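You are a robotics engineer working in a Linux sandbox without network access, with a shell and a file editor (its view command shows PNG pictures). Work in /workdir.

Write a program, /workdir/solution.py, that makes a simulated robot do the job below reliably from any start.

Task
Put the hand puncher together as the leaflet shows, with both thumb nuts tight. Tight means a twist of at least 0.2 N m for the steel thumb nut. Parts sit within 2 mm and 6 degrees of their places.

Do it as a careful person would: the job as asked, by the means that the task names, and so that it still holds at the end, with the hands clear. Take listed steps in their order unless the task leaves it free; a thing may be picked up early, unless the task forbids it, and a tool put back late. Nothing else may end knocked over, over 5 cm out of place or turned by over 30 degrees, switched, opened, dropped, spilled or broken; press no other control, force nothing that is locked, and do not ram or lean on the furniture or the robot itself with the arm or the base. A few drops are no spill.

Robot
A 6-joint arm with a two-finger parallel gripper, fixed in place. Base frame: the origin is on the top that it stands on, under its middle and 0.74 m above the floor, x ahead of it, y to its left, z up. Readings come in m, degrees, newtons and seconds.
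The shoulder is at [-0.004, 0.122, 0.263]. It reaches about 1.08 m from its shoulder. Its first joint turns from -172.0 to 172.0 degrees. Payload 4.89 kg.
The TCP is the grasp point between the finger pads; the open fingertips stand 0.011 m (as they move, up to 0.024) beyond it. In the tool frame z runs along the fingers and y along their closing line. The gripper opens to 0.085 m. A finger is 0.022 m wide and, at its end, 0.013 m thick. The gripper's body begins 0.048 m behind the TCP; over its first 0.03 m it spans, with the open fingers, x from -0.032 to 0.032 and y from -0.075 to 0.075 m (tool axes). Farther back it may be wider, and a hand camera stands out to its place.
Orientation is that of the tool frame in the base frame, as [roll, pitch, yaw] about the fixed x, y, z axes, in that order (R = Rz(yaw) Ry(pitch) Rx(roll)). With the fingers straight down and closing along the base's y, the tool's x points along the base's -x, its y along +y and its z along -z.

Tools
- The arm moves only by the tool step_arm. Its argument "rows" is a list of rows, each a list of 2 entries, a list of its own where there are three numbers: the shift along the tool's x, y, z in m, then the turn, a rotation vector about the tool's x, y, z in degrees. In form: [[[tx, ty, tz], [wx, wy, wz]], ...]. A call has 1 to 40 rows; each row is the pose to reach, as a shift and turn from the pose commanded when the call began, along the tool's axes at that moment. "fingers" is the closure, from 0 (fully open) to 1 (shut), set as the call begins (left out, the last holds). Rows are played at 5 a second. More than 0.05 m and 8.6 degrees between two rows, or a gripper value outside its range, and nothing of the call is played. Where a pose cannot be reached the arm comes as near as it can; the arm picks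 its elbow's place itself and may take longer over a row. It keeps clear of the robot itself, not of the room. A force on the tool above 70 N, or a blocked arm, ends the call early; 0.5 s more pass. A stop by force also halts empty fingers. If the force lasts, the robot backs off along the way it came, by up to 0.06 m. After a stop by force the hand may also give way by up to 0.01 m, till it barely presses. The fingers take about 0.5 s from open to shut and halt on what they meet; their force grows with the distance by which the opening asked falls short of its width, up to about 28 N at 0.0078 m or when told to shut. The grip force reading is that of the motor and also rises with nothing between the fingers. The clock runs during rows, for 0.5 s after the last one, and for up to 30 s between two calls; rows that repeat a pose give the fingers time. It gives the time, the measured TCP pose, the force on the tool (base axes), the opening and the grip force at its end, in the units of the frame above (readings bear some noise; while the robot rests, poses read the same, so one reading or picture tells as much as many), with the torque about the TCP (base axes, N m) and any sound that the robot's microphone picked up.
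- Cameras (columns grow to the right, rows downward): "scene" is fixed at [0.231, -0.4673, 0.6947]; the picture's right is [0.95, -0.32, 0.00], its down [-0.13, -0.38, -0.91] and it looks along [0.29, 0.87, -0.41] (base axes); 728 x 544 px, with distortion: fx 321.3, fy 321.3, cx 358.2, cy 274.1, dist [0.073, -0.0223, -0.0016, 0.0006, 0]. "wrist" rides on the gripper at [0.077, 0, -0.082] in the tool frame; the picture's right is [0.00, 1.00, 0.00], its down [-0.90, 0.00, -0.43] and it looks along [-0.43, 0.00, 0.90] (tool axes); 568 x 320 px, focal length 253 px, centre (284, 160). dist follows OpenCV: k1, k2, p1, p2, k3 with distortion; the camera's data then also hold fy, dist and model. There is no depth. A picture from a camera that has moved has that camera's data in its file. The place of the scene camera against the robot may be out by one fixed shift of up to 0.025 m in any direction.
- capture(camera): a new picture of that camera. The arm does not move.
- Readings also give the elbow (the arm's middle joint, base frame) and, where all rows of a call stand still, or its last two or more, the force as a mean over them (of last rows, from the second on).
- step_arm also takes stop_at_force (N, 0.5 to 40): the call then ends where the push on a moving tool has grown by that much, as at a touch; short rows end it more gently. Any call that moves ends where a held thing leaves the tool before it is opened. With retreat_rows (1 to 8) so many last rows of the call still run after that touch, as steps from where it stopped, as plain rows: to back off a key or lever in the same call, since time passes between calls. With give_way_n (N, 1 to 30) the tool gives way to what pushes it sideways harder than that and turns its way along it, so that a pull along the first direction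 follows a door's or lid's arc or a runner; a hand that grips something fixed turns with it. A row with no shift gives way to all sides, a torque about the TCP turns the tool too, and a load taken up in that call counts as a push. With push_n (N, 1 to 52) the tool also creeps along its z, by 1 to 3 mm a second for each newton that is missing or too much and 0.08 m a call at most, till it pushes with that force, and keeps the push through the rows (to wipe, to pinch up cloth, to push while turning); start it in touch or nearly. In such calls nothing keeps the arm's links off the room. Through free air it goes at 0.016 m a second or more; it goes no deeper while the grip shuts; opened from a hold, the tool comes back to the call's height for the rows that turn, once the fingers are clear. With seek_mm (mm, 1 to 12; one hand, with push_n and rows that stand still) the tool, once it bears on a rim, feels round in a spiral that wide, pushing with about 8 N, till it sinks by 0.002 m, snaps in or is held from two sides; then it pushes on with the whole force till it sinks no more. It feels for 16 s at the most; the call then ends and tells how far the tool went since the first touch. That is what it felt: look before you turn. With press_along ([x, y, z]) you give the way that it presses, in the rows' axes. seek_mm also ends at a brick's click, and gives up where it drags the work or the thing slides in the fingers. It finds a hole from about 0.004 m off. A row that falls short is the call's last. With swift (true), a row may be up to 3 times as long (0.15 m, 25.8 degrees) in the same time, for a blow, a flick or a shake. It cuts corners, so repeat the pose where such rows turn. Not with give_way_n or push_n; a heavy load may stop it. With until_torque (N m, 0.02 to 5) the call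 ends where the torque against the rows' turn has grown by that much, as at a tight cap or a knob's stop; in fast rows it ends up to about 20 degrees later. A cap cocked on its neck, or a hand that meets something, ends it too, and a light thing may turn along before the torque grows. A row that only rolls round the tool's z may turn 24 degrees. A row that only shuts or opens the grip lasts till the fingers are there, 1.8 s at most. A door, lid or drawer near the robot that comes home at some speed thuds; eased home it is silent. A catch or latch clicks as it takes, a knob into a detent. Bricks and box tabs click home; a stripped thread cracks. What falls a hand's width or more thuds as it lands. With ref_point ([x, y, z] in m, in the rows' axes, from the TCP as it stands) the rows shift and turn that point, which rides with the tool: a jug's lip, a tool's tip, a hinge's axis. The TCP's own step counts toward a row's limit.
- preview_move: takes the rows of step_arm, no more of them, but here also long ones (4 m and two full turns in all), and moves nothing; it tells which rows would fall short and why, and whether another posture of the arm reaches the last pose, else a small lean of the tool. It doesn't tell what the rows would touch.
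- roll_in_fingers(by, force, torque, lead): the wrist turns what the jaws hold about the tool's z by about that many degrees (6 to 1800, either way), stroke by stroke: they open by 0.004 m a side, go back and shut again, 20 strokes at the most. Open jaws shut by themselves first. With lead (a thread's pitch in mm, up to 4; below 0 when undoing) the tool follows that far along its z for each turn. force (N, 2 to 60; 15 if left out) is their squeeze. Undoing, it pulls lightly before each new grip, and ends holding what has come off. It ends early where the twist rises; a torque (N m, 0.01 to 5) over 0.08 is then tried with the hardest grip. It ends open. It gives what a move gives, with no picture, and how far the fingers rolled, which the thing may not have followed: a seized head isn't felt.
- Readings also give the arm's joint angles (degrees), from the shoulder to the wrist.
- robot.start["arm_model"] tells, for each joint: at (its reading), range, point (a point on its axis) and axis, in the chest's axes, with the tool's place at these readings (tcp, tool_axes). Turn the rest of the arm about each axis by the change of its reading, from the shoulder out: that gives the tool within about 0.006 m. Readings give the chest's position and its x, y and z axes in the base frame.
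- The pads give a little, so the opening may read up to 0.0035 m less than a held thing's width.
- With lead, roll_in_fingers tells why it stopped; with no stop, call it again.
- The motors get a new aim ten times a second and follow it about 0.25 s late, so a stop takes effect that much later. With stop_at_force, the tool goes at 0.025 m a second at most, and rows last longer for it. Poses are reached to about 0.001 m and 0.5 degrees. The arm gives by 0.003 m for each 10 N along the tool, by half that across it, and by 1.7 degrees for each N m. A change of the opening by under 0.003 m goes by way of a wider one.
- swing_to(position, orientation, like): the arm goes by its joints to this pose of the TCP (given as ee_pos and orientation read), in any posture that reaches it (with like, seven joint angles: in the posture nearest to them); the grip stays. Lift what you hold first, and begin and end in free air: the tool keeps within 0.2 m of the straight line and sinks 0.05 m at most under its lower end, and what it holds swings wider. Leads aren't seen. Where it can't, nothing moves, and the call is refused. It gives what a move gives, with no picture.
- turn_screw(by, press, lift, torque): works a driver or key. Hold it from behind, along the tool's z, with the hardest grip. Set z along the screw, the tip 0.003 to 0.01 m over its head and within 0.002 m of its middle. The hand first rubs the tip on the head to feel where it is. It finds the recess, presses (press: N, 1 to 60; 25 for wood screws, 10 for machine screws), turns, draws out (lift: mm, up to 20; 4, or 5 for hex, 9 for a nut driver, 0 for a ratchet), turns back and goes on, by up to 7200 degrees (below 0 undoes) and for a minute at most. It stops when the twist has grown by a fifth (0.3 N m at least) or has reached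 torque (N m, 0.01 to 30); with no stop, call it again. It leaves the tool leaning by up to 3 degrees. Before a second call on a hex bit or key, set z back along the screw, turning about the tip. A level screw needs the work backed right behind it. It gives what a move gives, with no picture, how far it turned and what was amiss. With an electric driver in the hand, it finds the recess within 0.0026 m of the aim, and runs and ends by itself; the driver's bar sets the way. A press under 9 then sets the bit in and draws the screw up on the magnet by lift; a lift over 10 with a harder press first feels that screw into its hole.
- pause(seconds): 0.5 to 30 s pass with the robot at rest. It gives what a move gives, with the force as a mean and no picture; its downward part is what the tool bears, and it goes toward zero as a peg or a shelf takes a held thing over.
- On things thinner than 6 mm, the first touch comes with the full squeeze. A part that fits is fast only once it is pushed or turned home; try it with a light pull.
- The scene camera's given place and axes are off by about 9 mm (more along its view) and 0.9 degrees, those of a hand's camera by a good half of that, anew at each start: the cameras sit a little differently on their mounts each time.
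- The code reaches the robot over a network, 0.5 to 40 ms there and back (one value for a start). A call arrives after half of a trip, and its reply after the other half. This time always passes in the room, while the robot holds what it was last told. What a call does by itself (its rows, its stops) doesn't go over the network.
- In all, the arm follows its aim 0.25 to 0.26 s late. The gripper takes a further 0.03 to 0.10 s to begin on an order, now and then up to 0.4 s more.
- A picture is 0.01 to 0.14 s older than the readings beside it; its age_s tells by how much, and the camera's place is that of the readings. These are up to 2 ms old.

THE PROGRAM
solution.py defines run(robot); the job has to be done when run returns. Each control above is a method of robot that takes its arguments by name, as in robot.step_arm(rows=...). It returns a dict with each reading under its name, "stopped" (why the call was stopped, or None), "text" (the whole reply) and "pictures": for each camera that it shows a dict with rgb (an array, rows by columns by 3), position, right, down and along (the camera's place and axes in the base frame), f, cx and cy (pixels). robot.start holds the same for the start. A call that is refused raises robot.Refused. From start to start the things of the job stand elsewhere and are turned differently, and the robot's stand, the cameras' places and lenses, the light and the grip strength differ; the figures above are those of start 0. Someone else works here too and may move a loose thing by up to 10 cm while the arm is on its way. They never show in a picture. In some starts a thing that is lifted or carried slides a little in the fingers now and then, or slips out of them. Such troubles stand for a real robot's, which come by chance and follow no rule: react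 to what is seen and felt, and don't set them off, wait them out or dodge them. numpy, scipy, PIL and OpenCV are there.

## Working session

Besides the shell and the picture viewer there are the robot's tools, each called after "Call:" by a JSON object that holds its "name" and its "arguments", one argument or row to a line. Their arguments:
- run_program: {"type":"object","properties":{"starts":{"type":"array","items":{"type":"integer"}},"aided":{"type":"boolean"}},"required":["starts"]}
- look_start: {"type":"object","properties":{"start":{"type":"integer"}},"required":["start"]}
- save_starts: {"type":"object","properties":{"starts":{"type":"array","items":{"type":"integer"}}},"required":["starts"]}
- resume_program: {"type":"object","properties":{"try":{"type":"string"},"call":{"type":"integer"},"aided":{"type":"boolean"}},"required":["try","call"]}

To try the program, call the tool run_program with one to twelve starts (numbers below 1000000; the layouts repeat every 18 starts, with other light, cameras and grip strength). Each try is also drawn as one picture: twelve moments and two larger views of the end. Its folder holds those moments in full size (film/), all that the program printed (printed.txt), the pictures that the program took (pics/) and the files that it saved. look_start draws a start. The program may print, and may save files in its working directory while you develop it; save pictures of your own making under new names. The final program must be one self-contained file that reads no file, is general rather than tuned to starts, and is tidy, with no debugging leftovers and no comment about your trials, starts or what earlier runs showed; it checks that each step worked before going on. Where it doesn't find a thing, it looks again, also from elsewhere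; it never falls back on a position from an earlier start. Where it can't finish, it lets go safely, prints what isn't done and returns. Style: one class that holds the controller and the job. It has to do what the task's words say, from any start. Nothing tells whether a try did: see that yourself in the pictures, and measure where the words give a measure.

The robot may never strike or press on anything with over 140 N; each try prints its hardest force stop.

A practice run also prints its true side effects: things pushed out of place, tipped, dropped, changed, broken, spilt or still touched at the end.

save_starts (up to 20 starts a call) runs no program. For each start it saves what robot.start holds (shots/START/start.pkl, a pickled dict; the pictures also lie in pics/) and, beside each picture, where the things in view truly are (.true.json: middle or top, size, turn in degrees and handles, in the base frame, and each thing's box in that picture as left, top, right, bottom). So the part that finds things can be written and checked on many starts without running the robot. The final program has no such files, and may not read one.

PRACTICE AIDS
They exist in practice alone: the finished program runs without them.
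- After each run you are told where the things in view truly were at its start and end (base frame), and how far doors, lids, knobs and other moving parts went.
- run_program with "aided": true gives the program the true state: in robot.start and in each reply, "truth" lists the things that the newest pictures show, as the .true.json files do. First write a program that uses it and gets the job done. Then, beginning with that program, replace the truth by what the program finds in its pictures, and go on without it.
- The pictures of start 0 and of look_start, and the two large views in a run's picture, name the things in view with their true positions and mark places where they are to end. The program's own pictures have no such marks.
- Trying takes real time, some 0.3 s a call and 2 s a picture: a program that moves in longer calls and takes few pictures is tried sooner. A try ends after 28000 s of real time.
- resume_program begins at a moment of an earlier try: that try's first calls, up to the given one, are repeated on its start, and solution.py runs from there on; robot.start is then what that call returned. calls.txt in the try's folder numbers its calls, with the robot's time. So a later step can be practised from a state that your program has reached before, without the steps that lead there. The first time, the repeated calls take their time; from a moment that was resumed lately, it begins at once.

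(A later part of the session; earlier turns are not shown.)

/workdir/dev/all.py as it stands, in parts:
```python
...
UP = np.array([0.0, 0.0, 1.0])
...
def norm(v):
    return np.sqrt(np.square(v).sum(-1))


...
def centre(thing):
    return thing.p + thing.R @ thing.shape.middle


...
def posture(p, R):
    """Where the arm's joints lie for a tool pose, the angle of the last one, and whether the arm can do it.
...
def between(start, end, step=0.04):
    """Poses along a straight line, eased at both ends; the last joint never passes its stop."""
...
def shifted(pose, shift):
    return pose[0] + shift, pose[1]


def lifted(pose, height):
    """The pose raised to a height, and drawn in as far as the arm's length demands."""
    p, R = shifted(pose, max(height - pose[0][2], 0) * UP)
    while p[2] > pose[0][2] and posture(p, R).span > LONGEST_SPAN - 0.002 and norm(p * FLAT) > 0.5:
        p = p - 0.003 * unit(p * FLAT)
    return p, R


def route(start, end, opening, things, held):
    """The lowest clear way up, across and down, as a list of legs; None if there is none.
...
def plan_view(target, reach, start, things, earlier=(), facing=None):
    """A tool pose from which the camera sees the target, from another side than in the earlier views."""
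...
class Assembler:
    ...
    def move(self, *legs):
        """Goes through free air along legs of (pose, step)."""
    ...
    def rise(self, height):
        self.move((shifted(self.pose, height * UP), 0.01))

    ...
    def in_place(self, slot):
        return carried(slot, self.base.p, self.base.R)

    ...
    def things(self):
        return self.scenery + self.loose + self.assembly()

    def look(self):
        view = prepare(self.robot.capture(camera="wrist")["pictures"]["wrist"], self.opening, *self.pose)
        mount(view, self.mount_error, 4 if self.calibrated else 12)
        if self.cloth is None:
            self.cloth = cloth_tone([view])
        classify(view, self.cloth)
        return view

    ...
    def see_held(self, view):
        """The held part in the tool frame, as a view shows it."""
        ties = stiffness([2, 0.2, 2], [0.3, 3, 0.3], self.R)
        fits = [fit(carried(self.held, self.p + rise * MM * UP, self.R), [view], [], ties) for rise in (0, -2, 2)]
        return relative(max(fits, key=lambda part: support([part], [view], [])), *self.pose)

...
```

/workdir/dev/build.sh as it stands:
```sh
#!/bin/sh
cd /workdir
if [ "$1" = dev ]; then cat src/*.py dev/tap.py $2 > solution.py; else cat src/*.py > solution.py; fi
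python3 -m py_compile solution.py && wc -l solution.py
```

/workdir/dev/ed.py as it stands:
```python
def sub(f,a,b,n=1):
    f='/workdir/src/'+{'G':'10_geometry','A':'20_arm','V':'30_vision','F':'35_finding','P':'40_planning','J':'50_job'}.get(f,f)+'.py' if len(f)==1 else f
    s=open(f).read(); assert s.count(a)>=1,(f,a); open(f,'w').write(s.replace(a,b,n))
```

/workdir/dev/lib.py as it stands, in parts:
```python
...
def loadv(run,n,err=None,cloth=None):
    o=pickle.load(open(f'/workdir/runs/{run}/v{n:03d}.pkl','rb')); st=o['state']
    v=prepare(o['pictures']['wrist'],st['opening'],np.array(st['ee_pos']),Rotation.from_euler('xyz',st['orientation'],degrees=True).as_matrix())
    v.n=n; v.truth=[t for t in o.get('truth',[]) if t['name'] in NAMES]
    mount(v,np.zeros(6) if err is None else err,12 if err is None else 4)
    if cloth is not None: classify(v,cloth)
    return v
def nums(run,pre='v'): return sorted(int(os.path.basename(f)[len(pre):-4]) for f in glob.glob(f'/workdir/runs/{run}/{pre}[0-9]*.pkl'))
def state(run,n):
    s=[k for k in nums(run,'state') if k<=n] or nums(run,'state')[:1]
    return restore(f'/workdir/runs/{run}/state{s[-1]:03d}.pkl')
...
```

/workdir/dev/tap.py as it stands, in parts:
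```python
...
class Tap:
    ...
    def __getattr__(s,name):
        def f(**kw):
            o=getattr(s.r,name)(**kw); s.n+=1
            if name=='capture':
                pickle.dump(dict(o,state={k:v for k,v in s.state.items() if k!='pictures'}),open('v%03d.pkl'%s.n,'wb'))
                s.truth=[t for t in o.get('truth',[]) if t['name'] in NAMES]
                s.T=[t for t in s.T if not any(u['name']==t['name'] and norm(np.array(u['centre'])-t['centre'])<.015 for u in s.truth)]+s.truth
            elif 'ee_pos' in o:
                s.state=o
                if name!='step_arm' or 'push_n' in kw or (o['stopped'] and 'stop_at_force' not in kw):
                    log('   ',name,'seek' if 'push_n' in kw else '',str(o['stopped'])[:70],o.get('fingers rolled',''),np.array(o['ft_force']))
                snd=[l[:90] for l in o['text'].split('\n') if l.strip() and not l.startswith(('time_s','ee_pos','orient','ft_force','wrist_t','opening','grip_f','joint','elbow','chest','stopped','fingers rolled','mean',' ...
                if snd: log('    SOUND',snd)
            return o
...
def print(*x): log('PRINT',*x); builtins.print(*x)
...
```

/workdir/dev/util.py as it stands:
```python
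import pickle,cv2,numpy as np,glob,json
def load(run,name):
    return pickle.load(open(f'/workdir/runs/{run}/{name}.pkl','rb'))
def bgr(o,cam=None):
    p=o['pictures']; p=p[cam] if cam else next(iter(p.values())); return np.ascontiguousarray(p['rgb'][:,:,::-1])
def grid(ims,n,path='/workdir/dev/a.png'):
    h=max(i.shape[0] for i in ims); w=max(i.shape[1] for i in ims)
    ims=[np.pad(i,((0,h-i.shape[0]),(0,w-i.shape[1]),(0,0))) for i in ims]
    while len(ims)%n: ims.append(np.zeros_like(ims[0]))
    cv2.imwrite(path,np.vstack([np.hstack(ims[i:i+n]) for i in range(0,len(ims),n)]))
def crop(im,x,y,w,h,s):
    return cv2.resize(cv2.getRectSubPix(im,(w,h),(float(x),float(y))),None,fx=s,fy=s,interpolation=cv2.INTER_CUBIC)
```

```bash
cd /workdir/dev; cat > /tmp/e.py <<'E'
from ed import sub
sub('F','np.uint8(suits > 0.5), 18)','np.uint8(suits > 0.5), 10)')
sub('J','''        self.held.first_seen = self.see_held(self.look())
''','''        self.held.first_seen = self.see_held(self.look())
        self.rise(0.04)
''')
sub('J','''        self.move((shifted(self.pose, height * UP), 0.01))''','''        self.move((lifted(self.pose, self.p[2] + height), 0.015))''')
sub('J','''        """Takes a part as planned; the grasp counts as failed until the part is in the fingers."""''','''        """Takes a part as planned and lifts it clear; the grasp counts as failed until the part is in the fingers."""''')
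E
PYTHONPATH=. python3 /tmp/e.py; sed -i "s/^hook('pick',lambda s,r,p,g:.*/hook('pick',lambda s,r,p,g:'support %.2f open %.1f'%(LAST[0],s.opening*1000))/" tap.py; sed -i "s/'stops so far'//; s/'the tool went'))/'the tool went','stops so far'))/" tap.py; cd ..; dev/build.sh dev
```

```text
1731 solution.py
```

Call:
{"name": "run_program", "arguments": {
  "starts": [77,78,79,80,81,82,75,70],
  "aided": true
}}

```text
start 77: the program ran to its end; ended at 1018 s after 357 calls; force stops 0; side effects: none; picture: runs/021_start77/film.png
truly, at the start (base frame, m): hand punch base middle [0.546, 0.025, 0.027], turned -90.0 degrees; stop strip middle [1.054, 0.067, 0.012], turned -173.0 degrees; guide bar middle [0.929, -0.124, 0.012], turned -9.0 degrees; punch die middle [0.804, -0.114, 0.009], turned 95.0 degrees; rubber spring middle [0.866, 0.052, 0.019], turned 155.0 degrees; punch pin middle [0.776, -0.04, 0.033], turned -70.0 degrees; punch die middle [0.971, 0.009, 0.018], turned 83.0 degrees; rubber spring middle [0.836, -0.02, 0.019], turned 111.0 degrees; punch pin middle [0.639, -0.077, 0.024], turned 161.0 degrees; steel thumb nut middle [0.792, 0.052, 0.017], turned 72.0 degrees; steel thumb nut middle [0.911, -0.031, 0.017], turned 111.0 degrees
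truly, at the end (base frame, m): hand punch base middle [0.541, 0.026, 0.027], turned -90.0 degrees; stop strip middle [0.554, 0.027, 0.024], turned -89.0 degrees; guide bar middle [0.544, 0.026, 0.038], turned -89.0 degrees; rubber spring middle [0.526, -0.008, 0.052], turned 146.0 degrees; punch pin middle [0.526, -0.008, 0.056], turned -80.0 degrees; rubber spring middle [0.526, 0.06, 0.052], turned 121.0 degrees; punch pin middle [0.526, 0.06, 0.056], turned 171.0 degrees; steel thumb nut middle [0.563, 0.104, 0.052], turned 59.0 degrees; steel thumb nut middle [0.564, -0.052, 0.052], turned 77.0 degrees
truly, parts that move: plate cleaner flip lid turns from 0 (shut) to 140 (open) degrees: 125 at the start, 125 to 125 on the way, 125 at the end
The hand puncher is assembled and both nuts are tight.

start 78: the program ran to its end; ended at 1041 s after 369 calls; force stops 0; side effects: none; picture: runs/021_start78/film.png
truly, at the start (base frame, m): hand punch base middle [0.486, -0.025, 0.027], turned 122.0 degrees; stop strip middle [0.953, 0.035, 0.016], turned -178.0 degrees; guide bar middle [0.955, -0.043, 0.016], turned -178.0 degrees; punch die middle [0.908, -0.14, 0.009], turned -157.0 degrees; rubber spring middle [0.724, 0.054, 0.01], turned -43.0 degrees; punch pin middle [0.7, 0.105, 0.024], turned 149.0 degrees; punch die middle [1.101, 0.108, 0.009], turned -56.0 degrees; rubber spring middle [0.61, 0.088, 0.01], turned -105.0 degrees; punch pin middle [0.768, -0.117, 0.024], turned -179.0 degrees; steel thumb nut middle [0.642, 0.041, 0.008], turned -143.0 degrees; steel thumb nut middle [0.853, -0.154, 0.008], turned -90.0 degrees; plate cleaner cap middle [0.55, -0.47, 0.231], turned -165.0 degrees; plate cleaner flip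 lid middle [0.558, -0.499, 0.254], turned to 125.0 degrees (shut 0.0, open 140.0); plate cleaner bottle middle [0.55, -0.47, 0.119], turned -165.0 degrees; large printing plate middle [0.276, -0.356, 0.0], turned -180.0 degrees
truly, at the end (base frame, m): hand punch base middle [0.484, -0.025, 0.027], turned 121.0 degrees; stop strip middle [0.473, -0.031, 0.024], turned 121.0 degrees; guide bar middle [0.481, -0.028, 0.038], turned 121.0 degrees; rubber spring middle [0.479, 0.011, 0.052], turned -62.0 degrees; punch pin middle [0.514, -0.048, 0.056], turned 130.0 degrees; rubber spring middle [0.514, -0.048, 0.052], turned -121.0 degrees; punch pin middle [0.479, 0.011, 0.056], turned -177.0 degrees; steel thumb nut middle [0.505, -0.104, 0.052], turned 172.0 degrees; steel thumb nut middle [0.424, 0.03, 0.052], turned -112.0 degrees
truly, parts that move: plate cleaner flip lid turns from 0 (shut) to 140 (open) degrees: 125 at the start, 125 to 125 on the way, 125 at the end
The hand puncher is assembled and both nuts are tight.

start 79: the program ran to its end; ended at 1248 s after 453 calls; force stops 0; side effects: none; picture: runs/021_start79/film.png
truly, at the start (base frame, m): hand punch base middle [0.484, 0.069, 0.027], turned 16.0 degrees; stop strip middle [0.986, -0.139, 0.007], turned -178.0 degrees; guide bar middle [0.936, -0.038, 0.016], turned 176.0 degrees; punch die middle [0.742, 0.058, 0.012], turned -110.0 degrees; rubber spring middle [0.912, 0.034, 0.019], turned -71.0 degrees; punch pin middle [0.662, -0.028, 0.024], turned -137.0 degrees; punch die middle [1.113, 0.061, 0.009], turned -83.0 degrees; rubber spring middle [0.591, -0.144, 0.01], turned 102.0 degrees; punch pin middle [0.54, -0.05, 0.024], turned -72.0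 degrees; steel thumb nut middle [0.719, -0.044, 0.008], turned -156.0 degrees; steel thumb nut middle [0.834, -0.126, 0.008], turned 2.0 degrees; plate cleaner cap middle [0.55, -0.47, 0.231], turned -165.0 degrees; plate cleaner bottle middle [0.55, -0.47, 0.119], turned -165.0 degrees; large printing plate middle [0.276, -0.356, 0.0], turned -180.0 degrees; leaflet middle [0.821, -0.295, 0.133], turned 177.0 degrees
truly, at the end (base frame, m): hand punch base middle [0.482, 0.07, 0.027], turned 16.0 degrees; stop strip middle [0.479, 0.082, 0.024], turned 16.0 degrees; guide bar middle [0.482, 0.073, 0.038], turned 16.0 degrees; rubber spring middle [0.519, 0.066, 0.052], turned -73.0 degrees; punch pin middle [0.52, 0.065, 0.056], turned -121.0 degrees; rubber spring middle [0.455, 0.047, 0.052], turned 119.0 degrees; punch pin middle [0.454, 0.047, 0.056], turned -56.0 degrees; steel thumb nut middle [0.401, 0.07, 0.052], turned 179.0 degrees; steel thumb nut middle [0.551, 0.113, 0.052], turned -8.0 degrees
truly, parts that move: plate cleaner flip lid turns from 0 (shut) to 140 (open) degrees: 125 at the start, 125 to 125 on the way, 125 at the end
Setback: the strip is no longer in the fingers.
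The hand puncher is assembled and both nuts are tight.

start 80: the program ran to its end; ended at 1036 s after 351 calls; force stops 0; side effects: none; picture: runs/021_start80/film.png
truly, at the start (base frame, m): hand punch base middle [0.559, 0.039, 0.027], turned -179.0 degrees; stop strip middle [0.93, 0.017, 0.016], turned 180.0 degrees; guide bar middle [0.93, -0.061, 0.016], turned 180.0 degrees; punch die middle [0.815, -0.129, 0.009], turned -104.0 degrees; rubber spring middle [0.663, -0.073, 0.01], turned -152.0 degrees; punch pin middle [0.704, -0.145, 0.024], turned 72.0 degrees; punch die middle [1.063, -0.02, 0.009], turned 4.0 degrees; rubber spring middle [0.675, 0.122, 0.01], turned -78.0 degrees; punch pin middle [0.939, 0.105, 0.033], turned 131.0 degrees; steel thumb nut middle [0.535, -0.055, 0.008], turned -6.0 degrees; steel thumb nut middle [0.716, -0.092, 0.008], turned -46.0 degrees; plate cleaner cap middle [0.55, -0.47, 0.231], turned -165.0 degrees
truly, at the end (base frame, m): hand punch base middle [0.558, 0.04, 0.027], turned -180.0 degrees; stop strip middle [0.559, 0.027, 0.024], turned -180.0 degrees; guide bar middle [0.559, 0.037, 0.038], turned -180.0 degrees; punch die middle [0.592, 0.055, 0.02], turned -85.0 degrees; rubber spring middle [0.525, 0.054, 0.052], turned -151.0 degrees; punch pin middle [0.592, 0.055, 0.056], turned 91.0 degrees; punch die middle [0.524, 0.055, 0.02], turned 7.0 degrees; rubber spring middle [0.592, 0.055, 0.052], turned -78.0 degrees; punch pin middle [0.525, 0.055, 0.056], turned 131.0 degrees; steel thumb nut middle [0.636, 0.018, 0.052], turned -11.0 degrees; steel thumb nut middle [0.48, 0.018, 0.052], turned -75.0 degrees
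truly, parts that move: plate cleaner flip lid turns from 0 (shut) to 140 (open) degrees: 125 at the start, 125 to 125 on the way, 125 at the end
The hand puncher is assembled and both nuts are tight.

start 81: the program ran to its end; ended at 1689 s after 690 calls; force stops 0; side effects: none; picture: runs/021_start81/film.png
truly, at the start (base frame, m): hand punch base middle [0.526, -0.163, 0.027], turned 106.0 degrees; stop strip middle [0.811, -0.504, 0.016], turned 135.0 degrees; guide bar middle [0.729, -0.594, 0.014], turned -42.0 degrees; punch die middle [0.879, -0.626, 0.009], turned -162.0 degrees; rubber spring middle [0.589, -0.326, 0.01], turned -49.0 degrees; punch pin middle [0.585, -0.499, 0.024], turned 5.0 degrees; punch die middle [0.938, -0.563, 0.011], turned -139.0 degrees; rubber spring middle [0.643, -0.38, 0.01], turned 112.0 degrees; punch pin middle [0.487, -0.299, 0.024], turned -31.0 degrees; steel thumb nut middle [0.745, -0.284, 0.008], turned -43.0 degrees; steel thumb nut middle [0.416, -0.369, 0.008], turned 9.0 degrees; plate cleaner cap middle [0.198, -0.58, 0.231], turned 150.0 degrees; plate cleaner flip lid middle [0.183, -0.606, 0.254], turned to 125.0 degrees (shut 0.0, open 140.0); plate cleaner bottle middle [0.198, -0.58, 0.119], turned 150.0 degrees; leaflet middle [0.533, -0.66, 0.133], turned 131.0 degrees
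truly, at the end (base frame, m): hand punch base middle [0.525, -0.163, 0.027], turned 106.0 degrees; stop strip middle [0.513, -0.166, 0.024], turned 106.0 degrees; guide bar middle [0.522, -0.163, 0.038], turned 106.0 degrees; rubber spring middle [0.549, -0.191, 0.052], turned -45.0 degrees; punch pin middle [0.531, -0.125, 0.056], turned 31.0 degrees; rubber spring middle [0.53, -0.125, 0.052], turned 137.0 degrees; punch pin middle [0.549, -0.19, 0.056], turned -26.0 degrees; steel thumb nut middle [0.483, -0.093, 0.052], turned -64.0 degrees; steel thumb nut middle [0.525, -0.244, 0.052], turned -96.0 degrees
truly, parts that move: plate cleaner flip lid turns from 0 (shut) to 140 (open) degrees: 125 at the start, 125 to 125 on the way, 125 at the end
Setback: the die is no longer in the fingers.
Setback: the die is no longer in the fingers.
Setback: the die is not where it was.
Setback: the nut does not sit in its place.
The hand puncher is assembled and both nuts are tight.

start 82: the program ran to its end; ended at 1154 s after 414 calls; force stops 0; side effects: none; picture: runs/021_start82/film.png
truly, at the start (base frame, m): hand punch base middle [0.317, -0.317, 0.027], turned 157.0 degrees; stop strip middle [0.674, -0.615, 0.016], turned 136.0 degrees; guide bar middle [0.589, -0.719, 0.013], turned -55.0 degrees; punch die middle [0.66, -0.538, 0.018], turned -36.0 degrees; rubber spring middle [0.741, -0.608, 0.019], turned -41.0 degrees; punch pin middle [0.47, -0.651, 0.024], turned -24.0 degrees; punch die middle [0.646, -0.474, 0.018], turned -159.0 degrees; rubber spring middle [0.691, -0.696, 0.019], turned 102.0 degrees; punch pin middle [0.726, -0.544, 0.033], turned -178.0 degrees; steel thumb nut middle [0.763, -0.764, 0.008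], turned -103.0 degrees; steel thumb nut middle [0.413, -0.442, 0.008], turned -99.0 degrees; punch parts board middle [0.64, -0.593, 0.021], turned 136.0 degrees
truly, at the end (base frame, m): hand punch base middle [0.317, -0.313, 0.027], turned 156.0 degrees; stop strip middle [0.313, -0.325, 0.024], turned 156.0 degrees; guide bar middle [0.316, -0.316, 0.038], turned 156.0 degrees; punch pin middle [0.354, -0.313, 0.056], turned -28.0 degrees; punch pin middle [0.292, -0.286, 0.056], turned 159.0 degrees; steel thumb nut middle [0.237, -0.301, 0.052], turned -94.0 degrees; steel thumb nut middle [0.38, -0.365, 0.052], turned -143.0 degrees
Setback: the arm fell short of its aim.
The hand puncher is assembled and both nuts are tight.

start 75: the program ran to its end; ended at 1404 s after 515 calls; force stops 0; side effects: none; picture: runs/021_start75/film.png
truly, at the start (base frame, m): hand punch base middle [0.445, 0.005, 0.027], turned -162.0 degrees; stop strip middle [0.93, 0.017, 0.016], turned 180.0 degrees; guide bar middle [0.965, -0.087, 0.016], turned 175.0 degrees; punch die middle [0.928, 0.065, 0.018], turned -64.0 degrees; rubber spring middle [0.739, 0.126, 0.01], turned -54.0 degrees; punch pin middle [0.906, 0.127, 0.024], turned 117.0 degrees; punch die middle [1.113, 0.048, 0.009], turned -151.0 degrees; rubber spring middle [0.64, 0.124, 0.01], turned -109.0 degrees; punch pin middle [0.636, -0.094, 0.024], turned -41.0 degrees; steel thumb nut middle [0.642, -0.006, 0.008], turned 168.0 degrees; steel thumb nut middle [0.762, -0.144, 0.008], turned -23.0 degrees; punch parts board middle [0.89, 0.01, 0.021], turned 180.0 degrees; plate cleaner cap middle [0.55, -0.47, 0.231], turned -165.0 degrees
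truly, at the end (base frame, m): hand punch base middle [0.443, 0.007, 0.027], turned -162.0 degrees; guide bar middle [0.444, 0.004, 0.038], turned -162.0 degrees; punch die middle [0.472, 0.031, 0.02], turned -87.0 degrees; rubber spring middle [0.406, 0.01, 0.052], turned 41.0 degrees; punch pin middle [0.406, 0.01, 0.056], turned 95.0 degrees; punch die middle [0.406, 0.011, 0.02], turned -138.0 degrees; rubber spring middle [0.47, 0.031, 0.052], turned -113.0 degrees; punch pin middle [0.471, 0.031, 0.056], turned -22.0 degrees; steel thumb nut middle [0.524, 0.01, 0.052], turned 12.0 degrees; steel thumb nut middle [0.376, -0.038, 0.052], turned -49.0 degrees
truly, parts that move: plate cleaner flip lid turns from 0 (shut) to 140 (open) degrees: 125 at the start, 125 to 125 on the way, 125 at the end
Setback: the strip is no longer in the fingers.
Setback: the spring is no longer in the fingers.
The hand puncher is assembled and both nuts are tight.

start 70: the program ran to its end; ended at 2065 s after 872 calls; force stops 0; side effects: none; picture: runs/021_start70/film.png
truly, at the start (base frame, m): hand punch base middle [0.597, -0.198, 0.027], turned 24.0 degrees; stop strip middle [0.907, -0.499, 0.016], turned 136.0 degrees; guide bar middle [0.88, -0.625, 0.016], turned 165.0 degrees; punch die middle [0.8, -0.369, 0.018], turned 123.0 degrees; rubber spring middle [0.722, -0.242, 0.01], turned 177.0 degrees; punch pin middle [0.742, -0.446, 0.035], turned 136.0 degrees; punch die middle [0.782, -0.469, 0.018], turned -129.0 degrees; rubber spring middle [0.728, -0.551, 0.01], turned -48.0 degrees; punch pin middle [0.615, -0.465, 0.024], turned 42.0 degrees; steel thumb nut middle [0.853, -0.32, 0.017], turned -95.0 degrees; steel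 thumb nut middle [0.68, -0.407, 0.008], turned -179.0 degrees; plate cleaner cap middle [0.269, -0.58, 0.231], turned 150.0 degrees; plate cleaner flip lid middle [0.254, -0.606, 0.254], turned to 125.0 degrees (shut 0.0, open 140.0); plate cleaner bottle middle [0.269, -0.58, 0.119], turned 150.0 degrees; large printing plate middle [0.155, -0.305, 0.0], turned 135.0 degrees
truly, at the end (base frame, m): hand punch base middle [0.595, -0.196, 0.027], turned 24.0 degrees; stop strip middle [0.591, -0.184, 0.024], turned 24.0 degrees; guide bar middle [0.594, -0.193, 0.038], turned 23.0 degrees; punch pin middle [0.632, -0.197, 0.056], turned 139.0 degrees; rubber spring middle [0.632, -0.196, 0.052], turned -24.0 degrees; punch pin middle [0.57, -0.222, 0.056], turned 64.0 degrees; steel thumb nut middle [0.658, -0.144, 0.052], turned -118.0 degrees; steel thumb nut middle [0.515, -0.207, 0.052], turned 83.0 degrees
truly, parts that move: plate cleaner flip lid turns from 0 (shut) to 140 (open) degrees: 125 at the start, 125 to 125 on the way, 125 at the end
Setback: the pin cannot be grasped as it lies.
Setback: the pin cannot be grasped as it lies.
Setback: the pin cannot be grasped as it lies.
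Setback: the pin cannot be grasped as it lies.
Setback: the pin cannot be grasped as it lies.
Setback: the pin cannot be grasped as it lies.
The hand puncher is assembled and both nuts are tight.
```

```bash
cd /workdir; python3 dev/sum.py 021 | grep -v "survey " | cut -c1-170; echo; grep -B7 "arm fell short" runs/021_start82/log.txt | cut -c1-150; echo; grep -B12 "does not sit" runs/021_start81/log.txt | cut -c1-150; grep -E "inspect.*pin|choose_grasp None" runs/021_start70/log.txt | cut -c1-100
```

```text
70 #147 321s pick support 0.29 open 60.0 cpu0
70 #355 1061s choose_grasp None cpu17
70 #355 1061s PRINT Setback: the pin cannot be grasped as it lies.
70 #414 1187s choose_grasp None cpu14
70 #414 1187s PRINT Setback: the pin cannot be grasped as it lies.
70 #488 1332s choose_grasp None cpu15
70 #488 1332s PRINT Setback: the pin cannot be grasped as it lies.
70 #577 1498s choose_grasp None cpu19
70 #577 1498s PRINT Setback: the pin cannot be grasped as it lies.
70 #666 1670s choose_grasp None cpu20
70 #666 1670s PRINT Setback: the pin cannot be grasped as it lies.
70 #755 1838s choose_grasp None cpu19
70 #755 1838s PRINT Setback: the pin cannot be grasped as it lies.
75 #117 250s PRINT Setback: the strip is no longer in the fingers.
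75 #358 1102s PRINT Setback: the spring is no longer in the fingers.
78 #238 790s seated ok | support 0.65 colour 0.93 nut t1/0 d[0.1 -0.8 1.9] off [-0.47  0.64  1.46] cpu0
79 #136 292s PRINT Setback: the strip is no longer in the fingers.
81 #44 107s PRINT Setback: the die is no longer in the fingers.
81 #120 261s PRINT Setback: the die is no longer in the fingers.
81 #184 380s PRINT Setback: the die is not where it was.
81 #291 inspect !!die 0.89 t0/180 d[-0.0 0.5 -0.5]
81 #309 inspect !!die 0.85 t0/0 d[16.2 1.6 -0.5]
81 #333 662s seated ok | support 0.86 colour 0.79 !!die t1/180 d[0.3 0.7 -0.5] off [-0.21 -0.32 -0.39] cpu0
81 #443 916s PRINT Setback: the nut does not sit in its place.
82 #213 727s     SOUND ['out of reach, approached as far as the arm can: row 9 (row 9: the arm would meet the robot']
82 #213 727s PRINT Setback: the arm fell short of its aim.

#202 562s see_held [-0.29 -0.01 -1.28] [-0.02  1.42  0.  ] model: nut t0/1 d[0.0 0.3 -0.4] open 26.2 cpu0
#202 562s locate_base support 0.94 base t0/0 d[0.1 1.0 -0.1] y-0.2 cpu0
#205 568s lower_into True [-0.65  1.14  6.99] cpu0
#206 637s     roll_in_fingers  None 1080.0 [ 0.5 -0.2 -0.4]
#207 697s     roll_in_fingers  None 900.0 [ 0.  -0.7 -0.8]
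#208 719s     roll_in_fingers  None 143.0 [ 0.3 -0.5 -0.7]
#213 727s     SOUND ['out of reach, approached as far as the arm can: row 9 (row 9: the arm would meet the robot']
#213 727s PRINT Setback: the arm fell short of its aim.

#425 867s     route [100, 100, 97] 67
#428 873s see_held [-1.24  0.03 -0.06] [ 0.01  0.84 -0.  ] model: nut t0/2 d[0.1 0.3 -0.5] open 26.8 cpu0
#428 873s locate_base support 0.95 base t0/0 d[0.1 1.2 -0.1] y0.1 cpu0
#431 879s lower_into True [-0.31 -1.18  8.7 ] cpu0
#432 898s     roll_in_fingers  the grip shut on nothing 150.0 [-0.1 -0.3 -0.2]
#433 900s     roll_in_fingers  the jaws are shut, and hold nothing 0.0 [ 0.5  0.4 -0.2]
#434 902s     roll_in_fingers  the jaws are shut, and hold nothing 0.0 [ 0.3 -0.3 -0.1]
#435 904s     roll_in_fingers  the jaws are shut, and hold nothing 0.0 [-1.   0.7  0.3]
#436 906s     roll_in_fingers  the jaws are shut, and hold nothing 0.0 [-0.2 -0.3 -0.4]
#437 908s     roll_in_fingers  the jaws are shut, and hold nothing 0.0 [0.1 0.  0.4]
#443 916s locate_base support 0.88 base t0/0 d[0.4 0.5 -0.1] y-0.1 cpu0
#443 916s seated None | support 0.22 colour 0.81 !!nut t1/2 d[0.5 -0.9 -18.6] off [ 0.02 -0.36  0.02] cpu0
#443 916s PRINT Setback: the nut does not sit in its place.
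#327 1003s inspect pin 0.81 t0/0 d[-0.3 -0.9 0.3] r0.77 cpu2
#355 1061s inspect pin 0.79 t0/0 d[-0.6 -0.1 0.1] r0.87 cpu2
#355 1061s choose_grasp None cpu17
#414 1187s inspect pin 0.77 t0/0 d[-0.9 -0.1 0.1] r0.87 cpu1
#414 1187s choose_grasp None cpu14
#488 1332s inspect pin 0.74 t0/0 d[-0.5 -0.5 0.6] r0.87 cpu2
#488 1332s choose_grasp None cpu15
#577 1498s inspect pin 0.81 t0/0 d[-1.0 -0.3 0.6] r0.87 cpu2
#577 1498s choose_grasp None cpu19
#666 1670s inspect pin 0.79 t0/0 d[-1.1 -0.4 0.2] r0.87 cpu2
#666 1670s choose_grasp None cpu20
#755 1838s inspect pin 0.80 t0/0 d[-0.7 -0.2 0.5] r0.87 cpu2
#755 1838s choose_grasp None cpu19
#844 2010s inspect pin 0.80 t0/0 d[-0.8 -0.2 0.9] r0.87 cpu2
```

```bash
cd /workdir; for f in runs/0{13,16,19,20,21}_start*/log.txt; do grep -B0 -A1 "lower_into" $f | grep -B1 roll_in | grep lower_into | sed 's/.*\[//; s/\].*//' | awk '{printf "%s ", $3}'; done; echo; grep -E "^#(1[2-9][0-9]|29[0-9]|30[0-9]|31[0-9]) " runs/021_start81/log.txt | grep -E "survey|inspect|set_down|PRINT|choose" | cut -c1-100,230-520 | sed 's/, s[pt]r[^,]*//g; s/, [pnb][iua][ntr][^,]*//g'; cd dev; cat > t41.py <<'E'
from lib import *
run='021_start82'; a=state(run,212); a.failed_grasps=[]
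print([n for n in nums(run) if 205<n<220])
v=loadv(run,212 if 212 in nums(run) else [n for n in nums(run) if n<213][-1],a.mount_error,a.cloth); a.pose=v.tool_p,v.tool_R; a.p,a.R=a.pose
slot=a.slots[4]; slot.filled=True; a.loose=a.loose[:-1]
pl=plan_view(centre(a.in_place(slot)),.17,a.pose,a.things(),[v]); legs=route(a.pose,pl.pose,.085,a.things(),None); P=[];s=a.pose
for e,st in legs:
    if norm(e[0]-s[0])>1e-4: P+=between(s,e,st); s=e
for i,p in enumerate(P): b=posture(*p); print(i,p[0],p[1][:,2],'%.0f room %.3f'%(b.roll,b.room),b.joints[2],b.joints[0])
E
python3 t41.py
```

```text
8.27 8.28 7.56 6.85 6.91 7.65 7.41 7.77 7.09 6.92 7.07 7. 0.26 7.01 -0.22 7.04 7.35 6.95 9.09 7.47 7.42 7.38 7.14 7.73 7.13 7.32 7.14 7.56 7.63 7.18 6.84 7.59 7.11 8.5 8.82 7.09 6.81 6.45 6.94 6.94 7.19 7.69 6.66 7.43 7.16 7.36 7.67 7.7 7. 6.76 8.7 7.49 7.52 6.97 6.99 
#120 261s PRINT Setback: the die is no longer in the fingers.
#180 344s survey board 0.83 t0/0 d[-0.1 0.4 -0.5] y-0.1, leaflet 0.85 t0/0 d[-0.6 -2.5 -0.5] y0.1, s8 0.0 -0.5], !!die 0.81 t0/180 d[0.4 -0.1 -0.5]
#184 380s PRINT Setback: the die is not where it was.
#291 576s inspect !!die 0.89 t0/180 d[-0.0 0.5 -0.5] r1.11 cpu2
#291 576s choose_grasp direct False lean 48 slant 48 open 36 cost 1.89 cpu1
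#304 607s set_down at [ 659.93 -295.05    0.12] tilt 0 low 0.9 cpu0
#309 618s inspect !!die 0.85 t0/0 d[16.2 1.6 -0.5] r0.72 cpu1
#309 618s choose_grasp direct True lean 0 slant 0 open 36 cost 0.01 cpu1
[212, 218]
0 [ 0.239 -0.308  0.138] [-0.229  0.062 -0.971] 123 room 0.107 [ 0.138 -0.266  0.386] [ 0.295 -0.323  0.373]
1 [ 0.256 -0.315  0.137] [-0.197  0.054 -0.979] 123 room 0.117 [ 0.146 -0.274  0.385] [ 0.303 -0.328  0.374]
2 [ 0.28  -0.326  0.136] [-0.148  0.04  -0.988] 125 room 0.131 [ 0.157 -0.285  0.384] [ 0.316 -0.336  0.375]
3 [ 0.305 -0.337  0.135] [-0.099  0.027 -0.995] 126 room 0.145 [ 0.169 -0.296  0.382] [ 0.329 -0.343  0.376]
4 [ 0.329 -0.347  0.134] [-0.049  0.013 -0.999] 127 room 0.159 [ 0.18  -0.306  0.379] [ 0.341 -0.351  0.376]
5 [ 0.346 -0.355  0.134] [-0.016  0.004 -1.   ] 128 room 0.169 [ 0.188 -0.314  0.377] [ 0.35  -0.356  0.376]
6 [ 0.354 -0.358  0.133] [-0.  0. -1.] 128 room 0.173 [ 0.192 -0.317  0.375] [ 0.354 -0.358  0.375]
```

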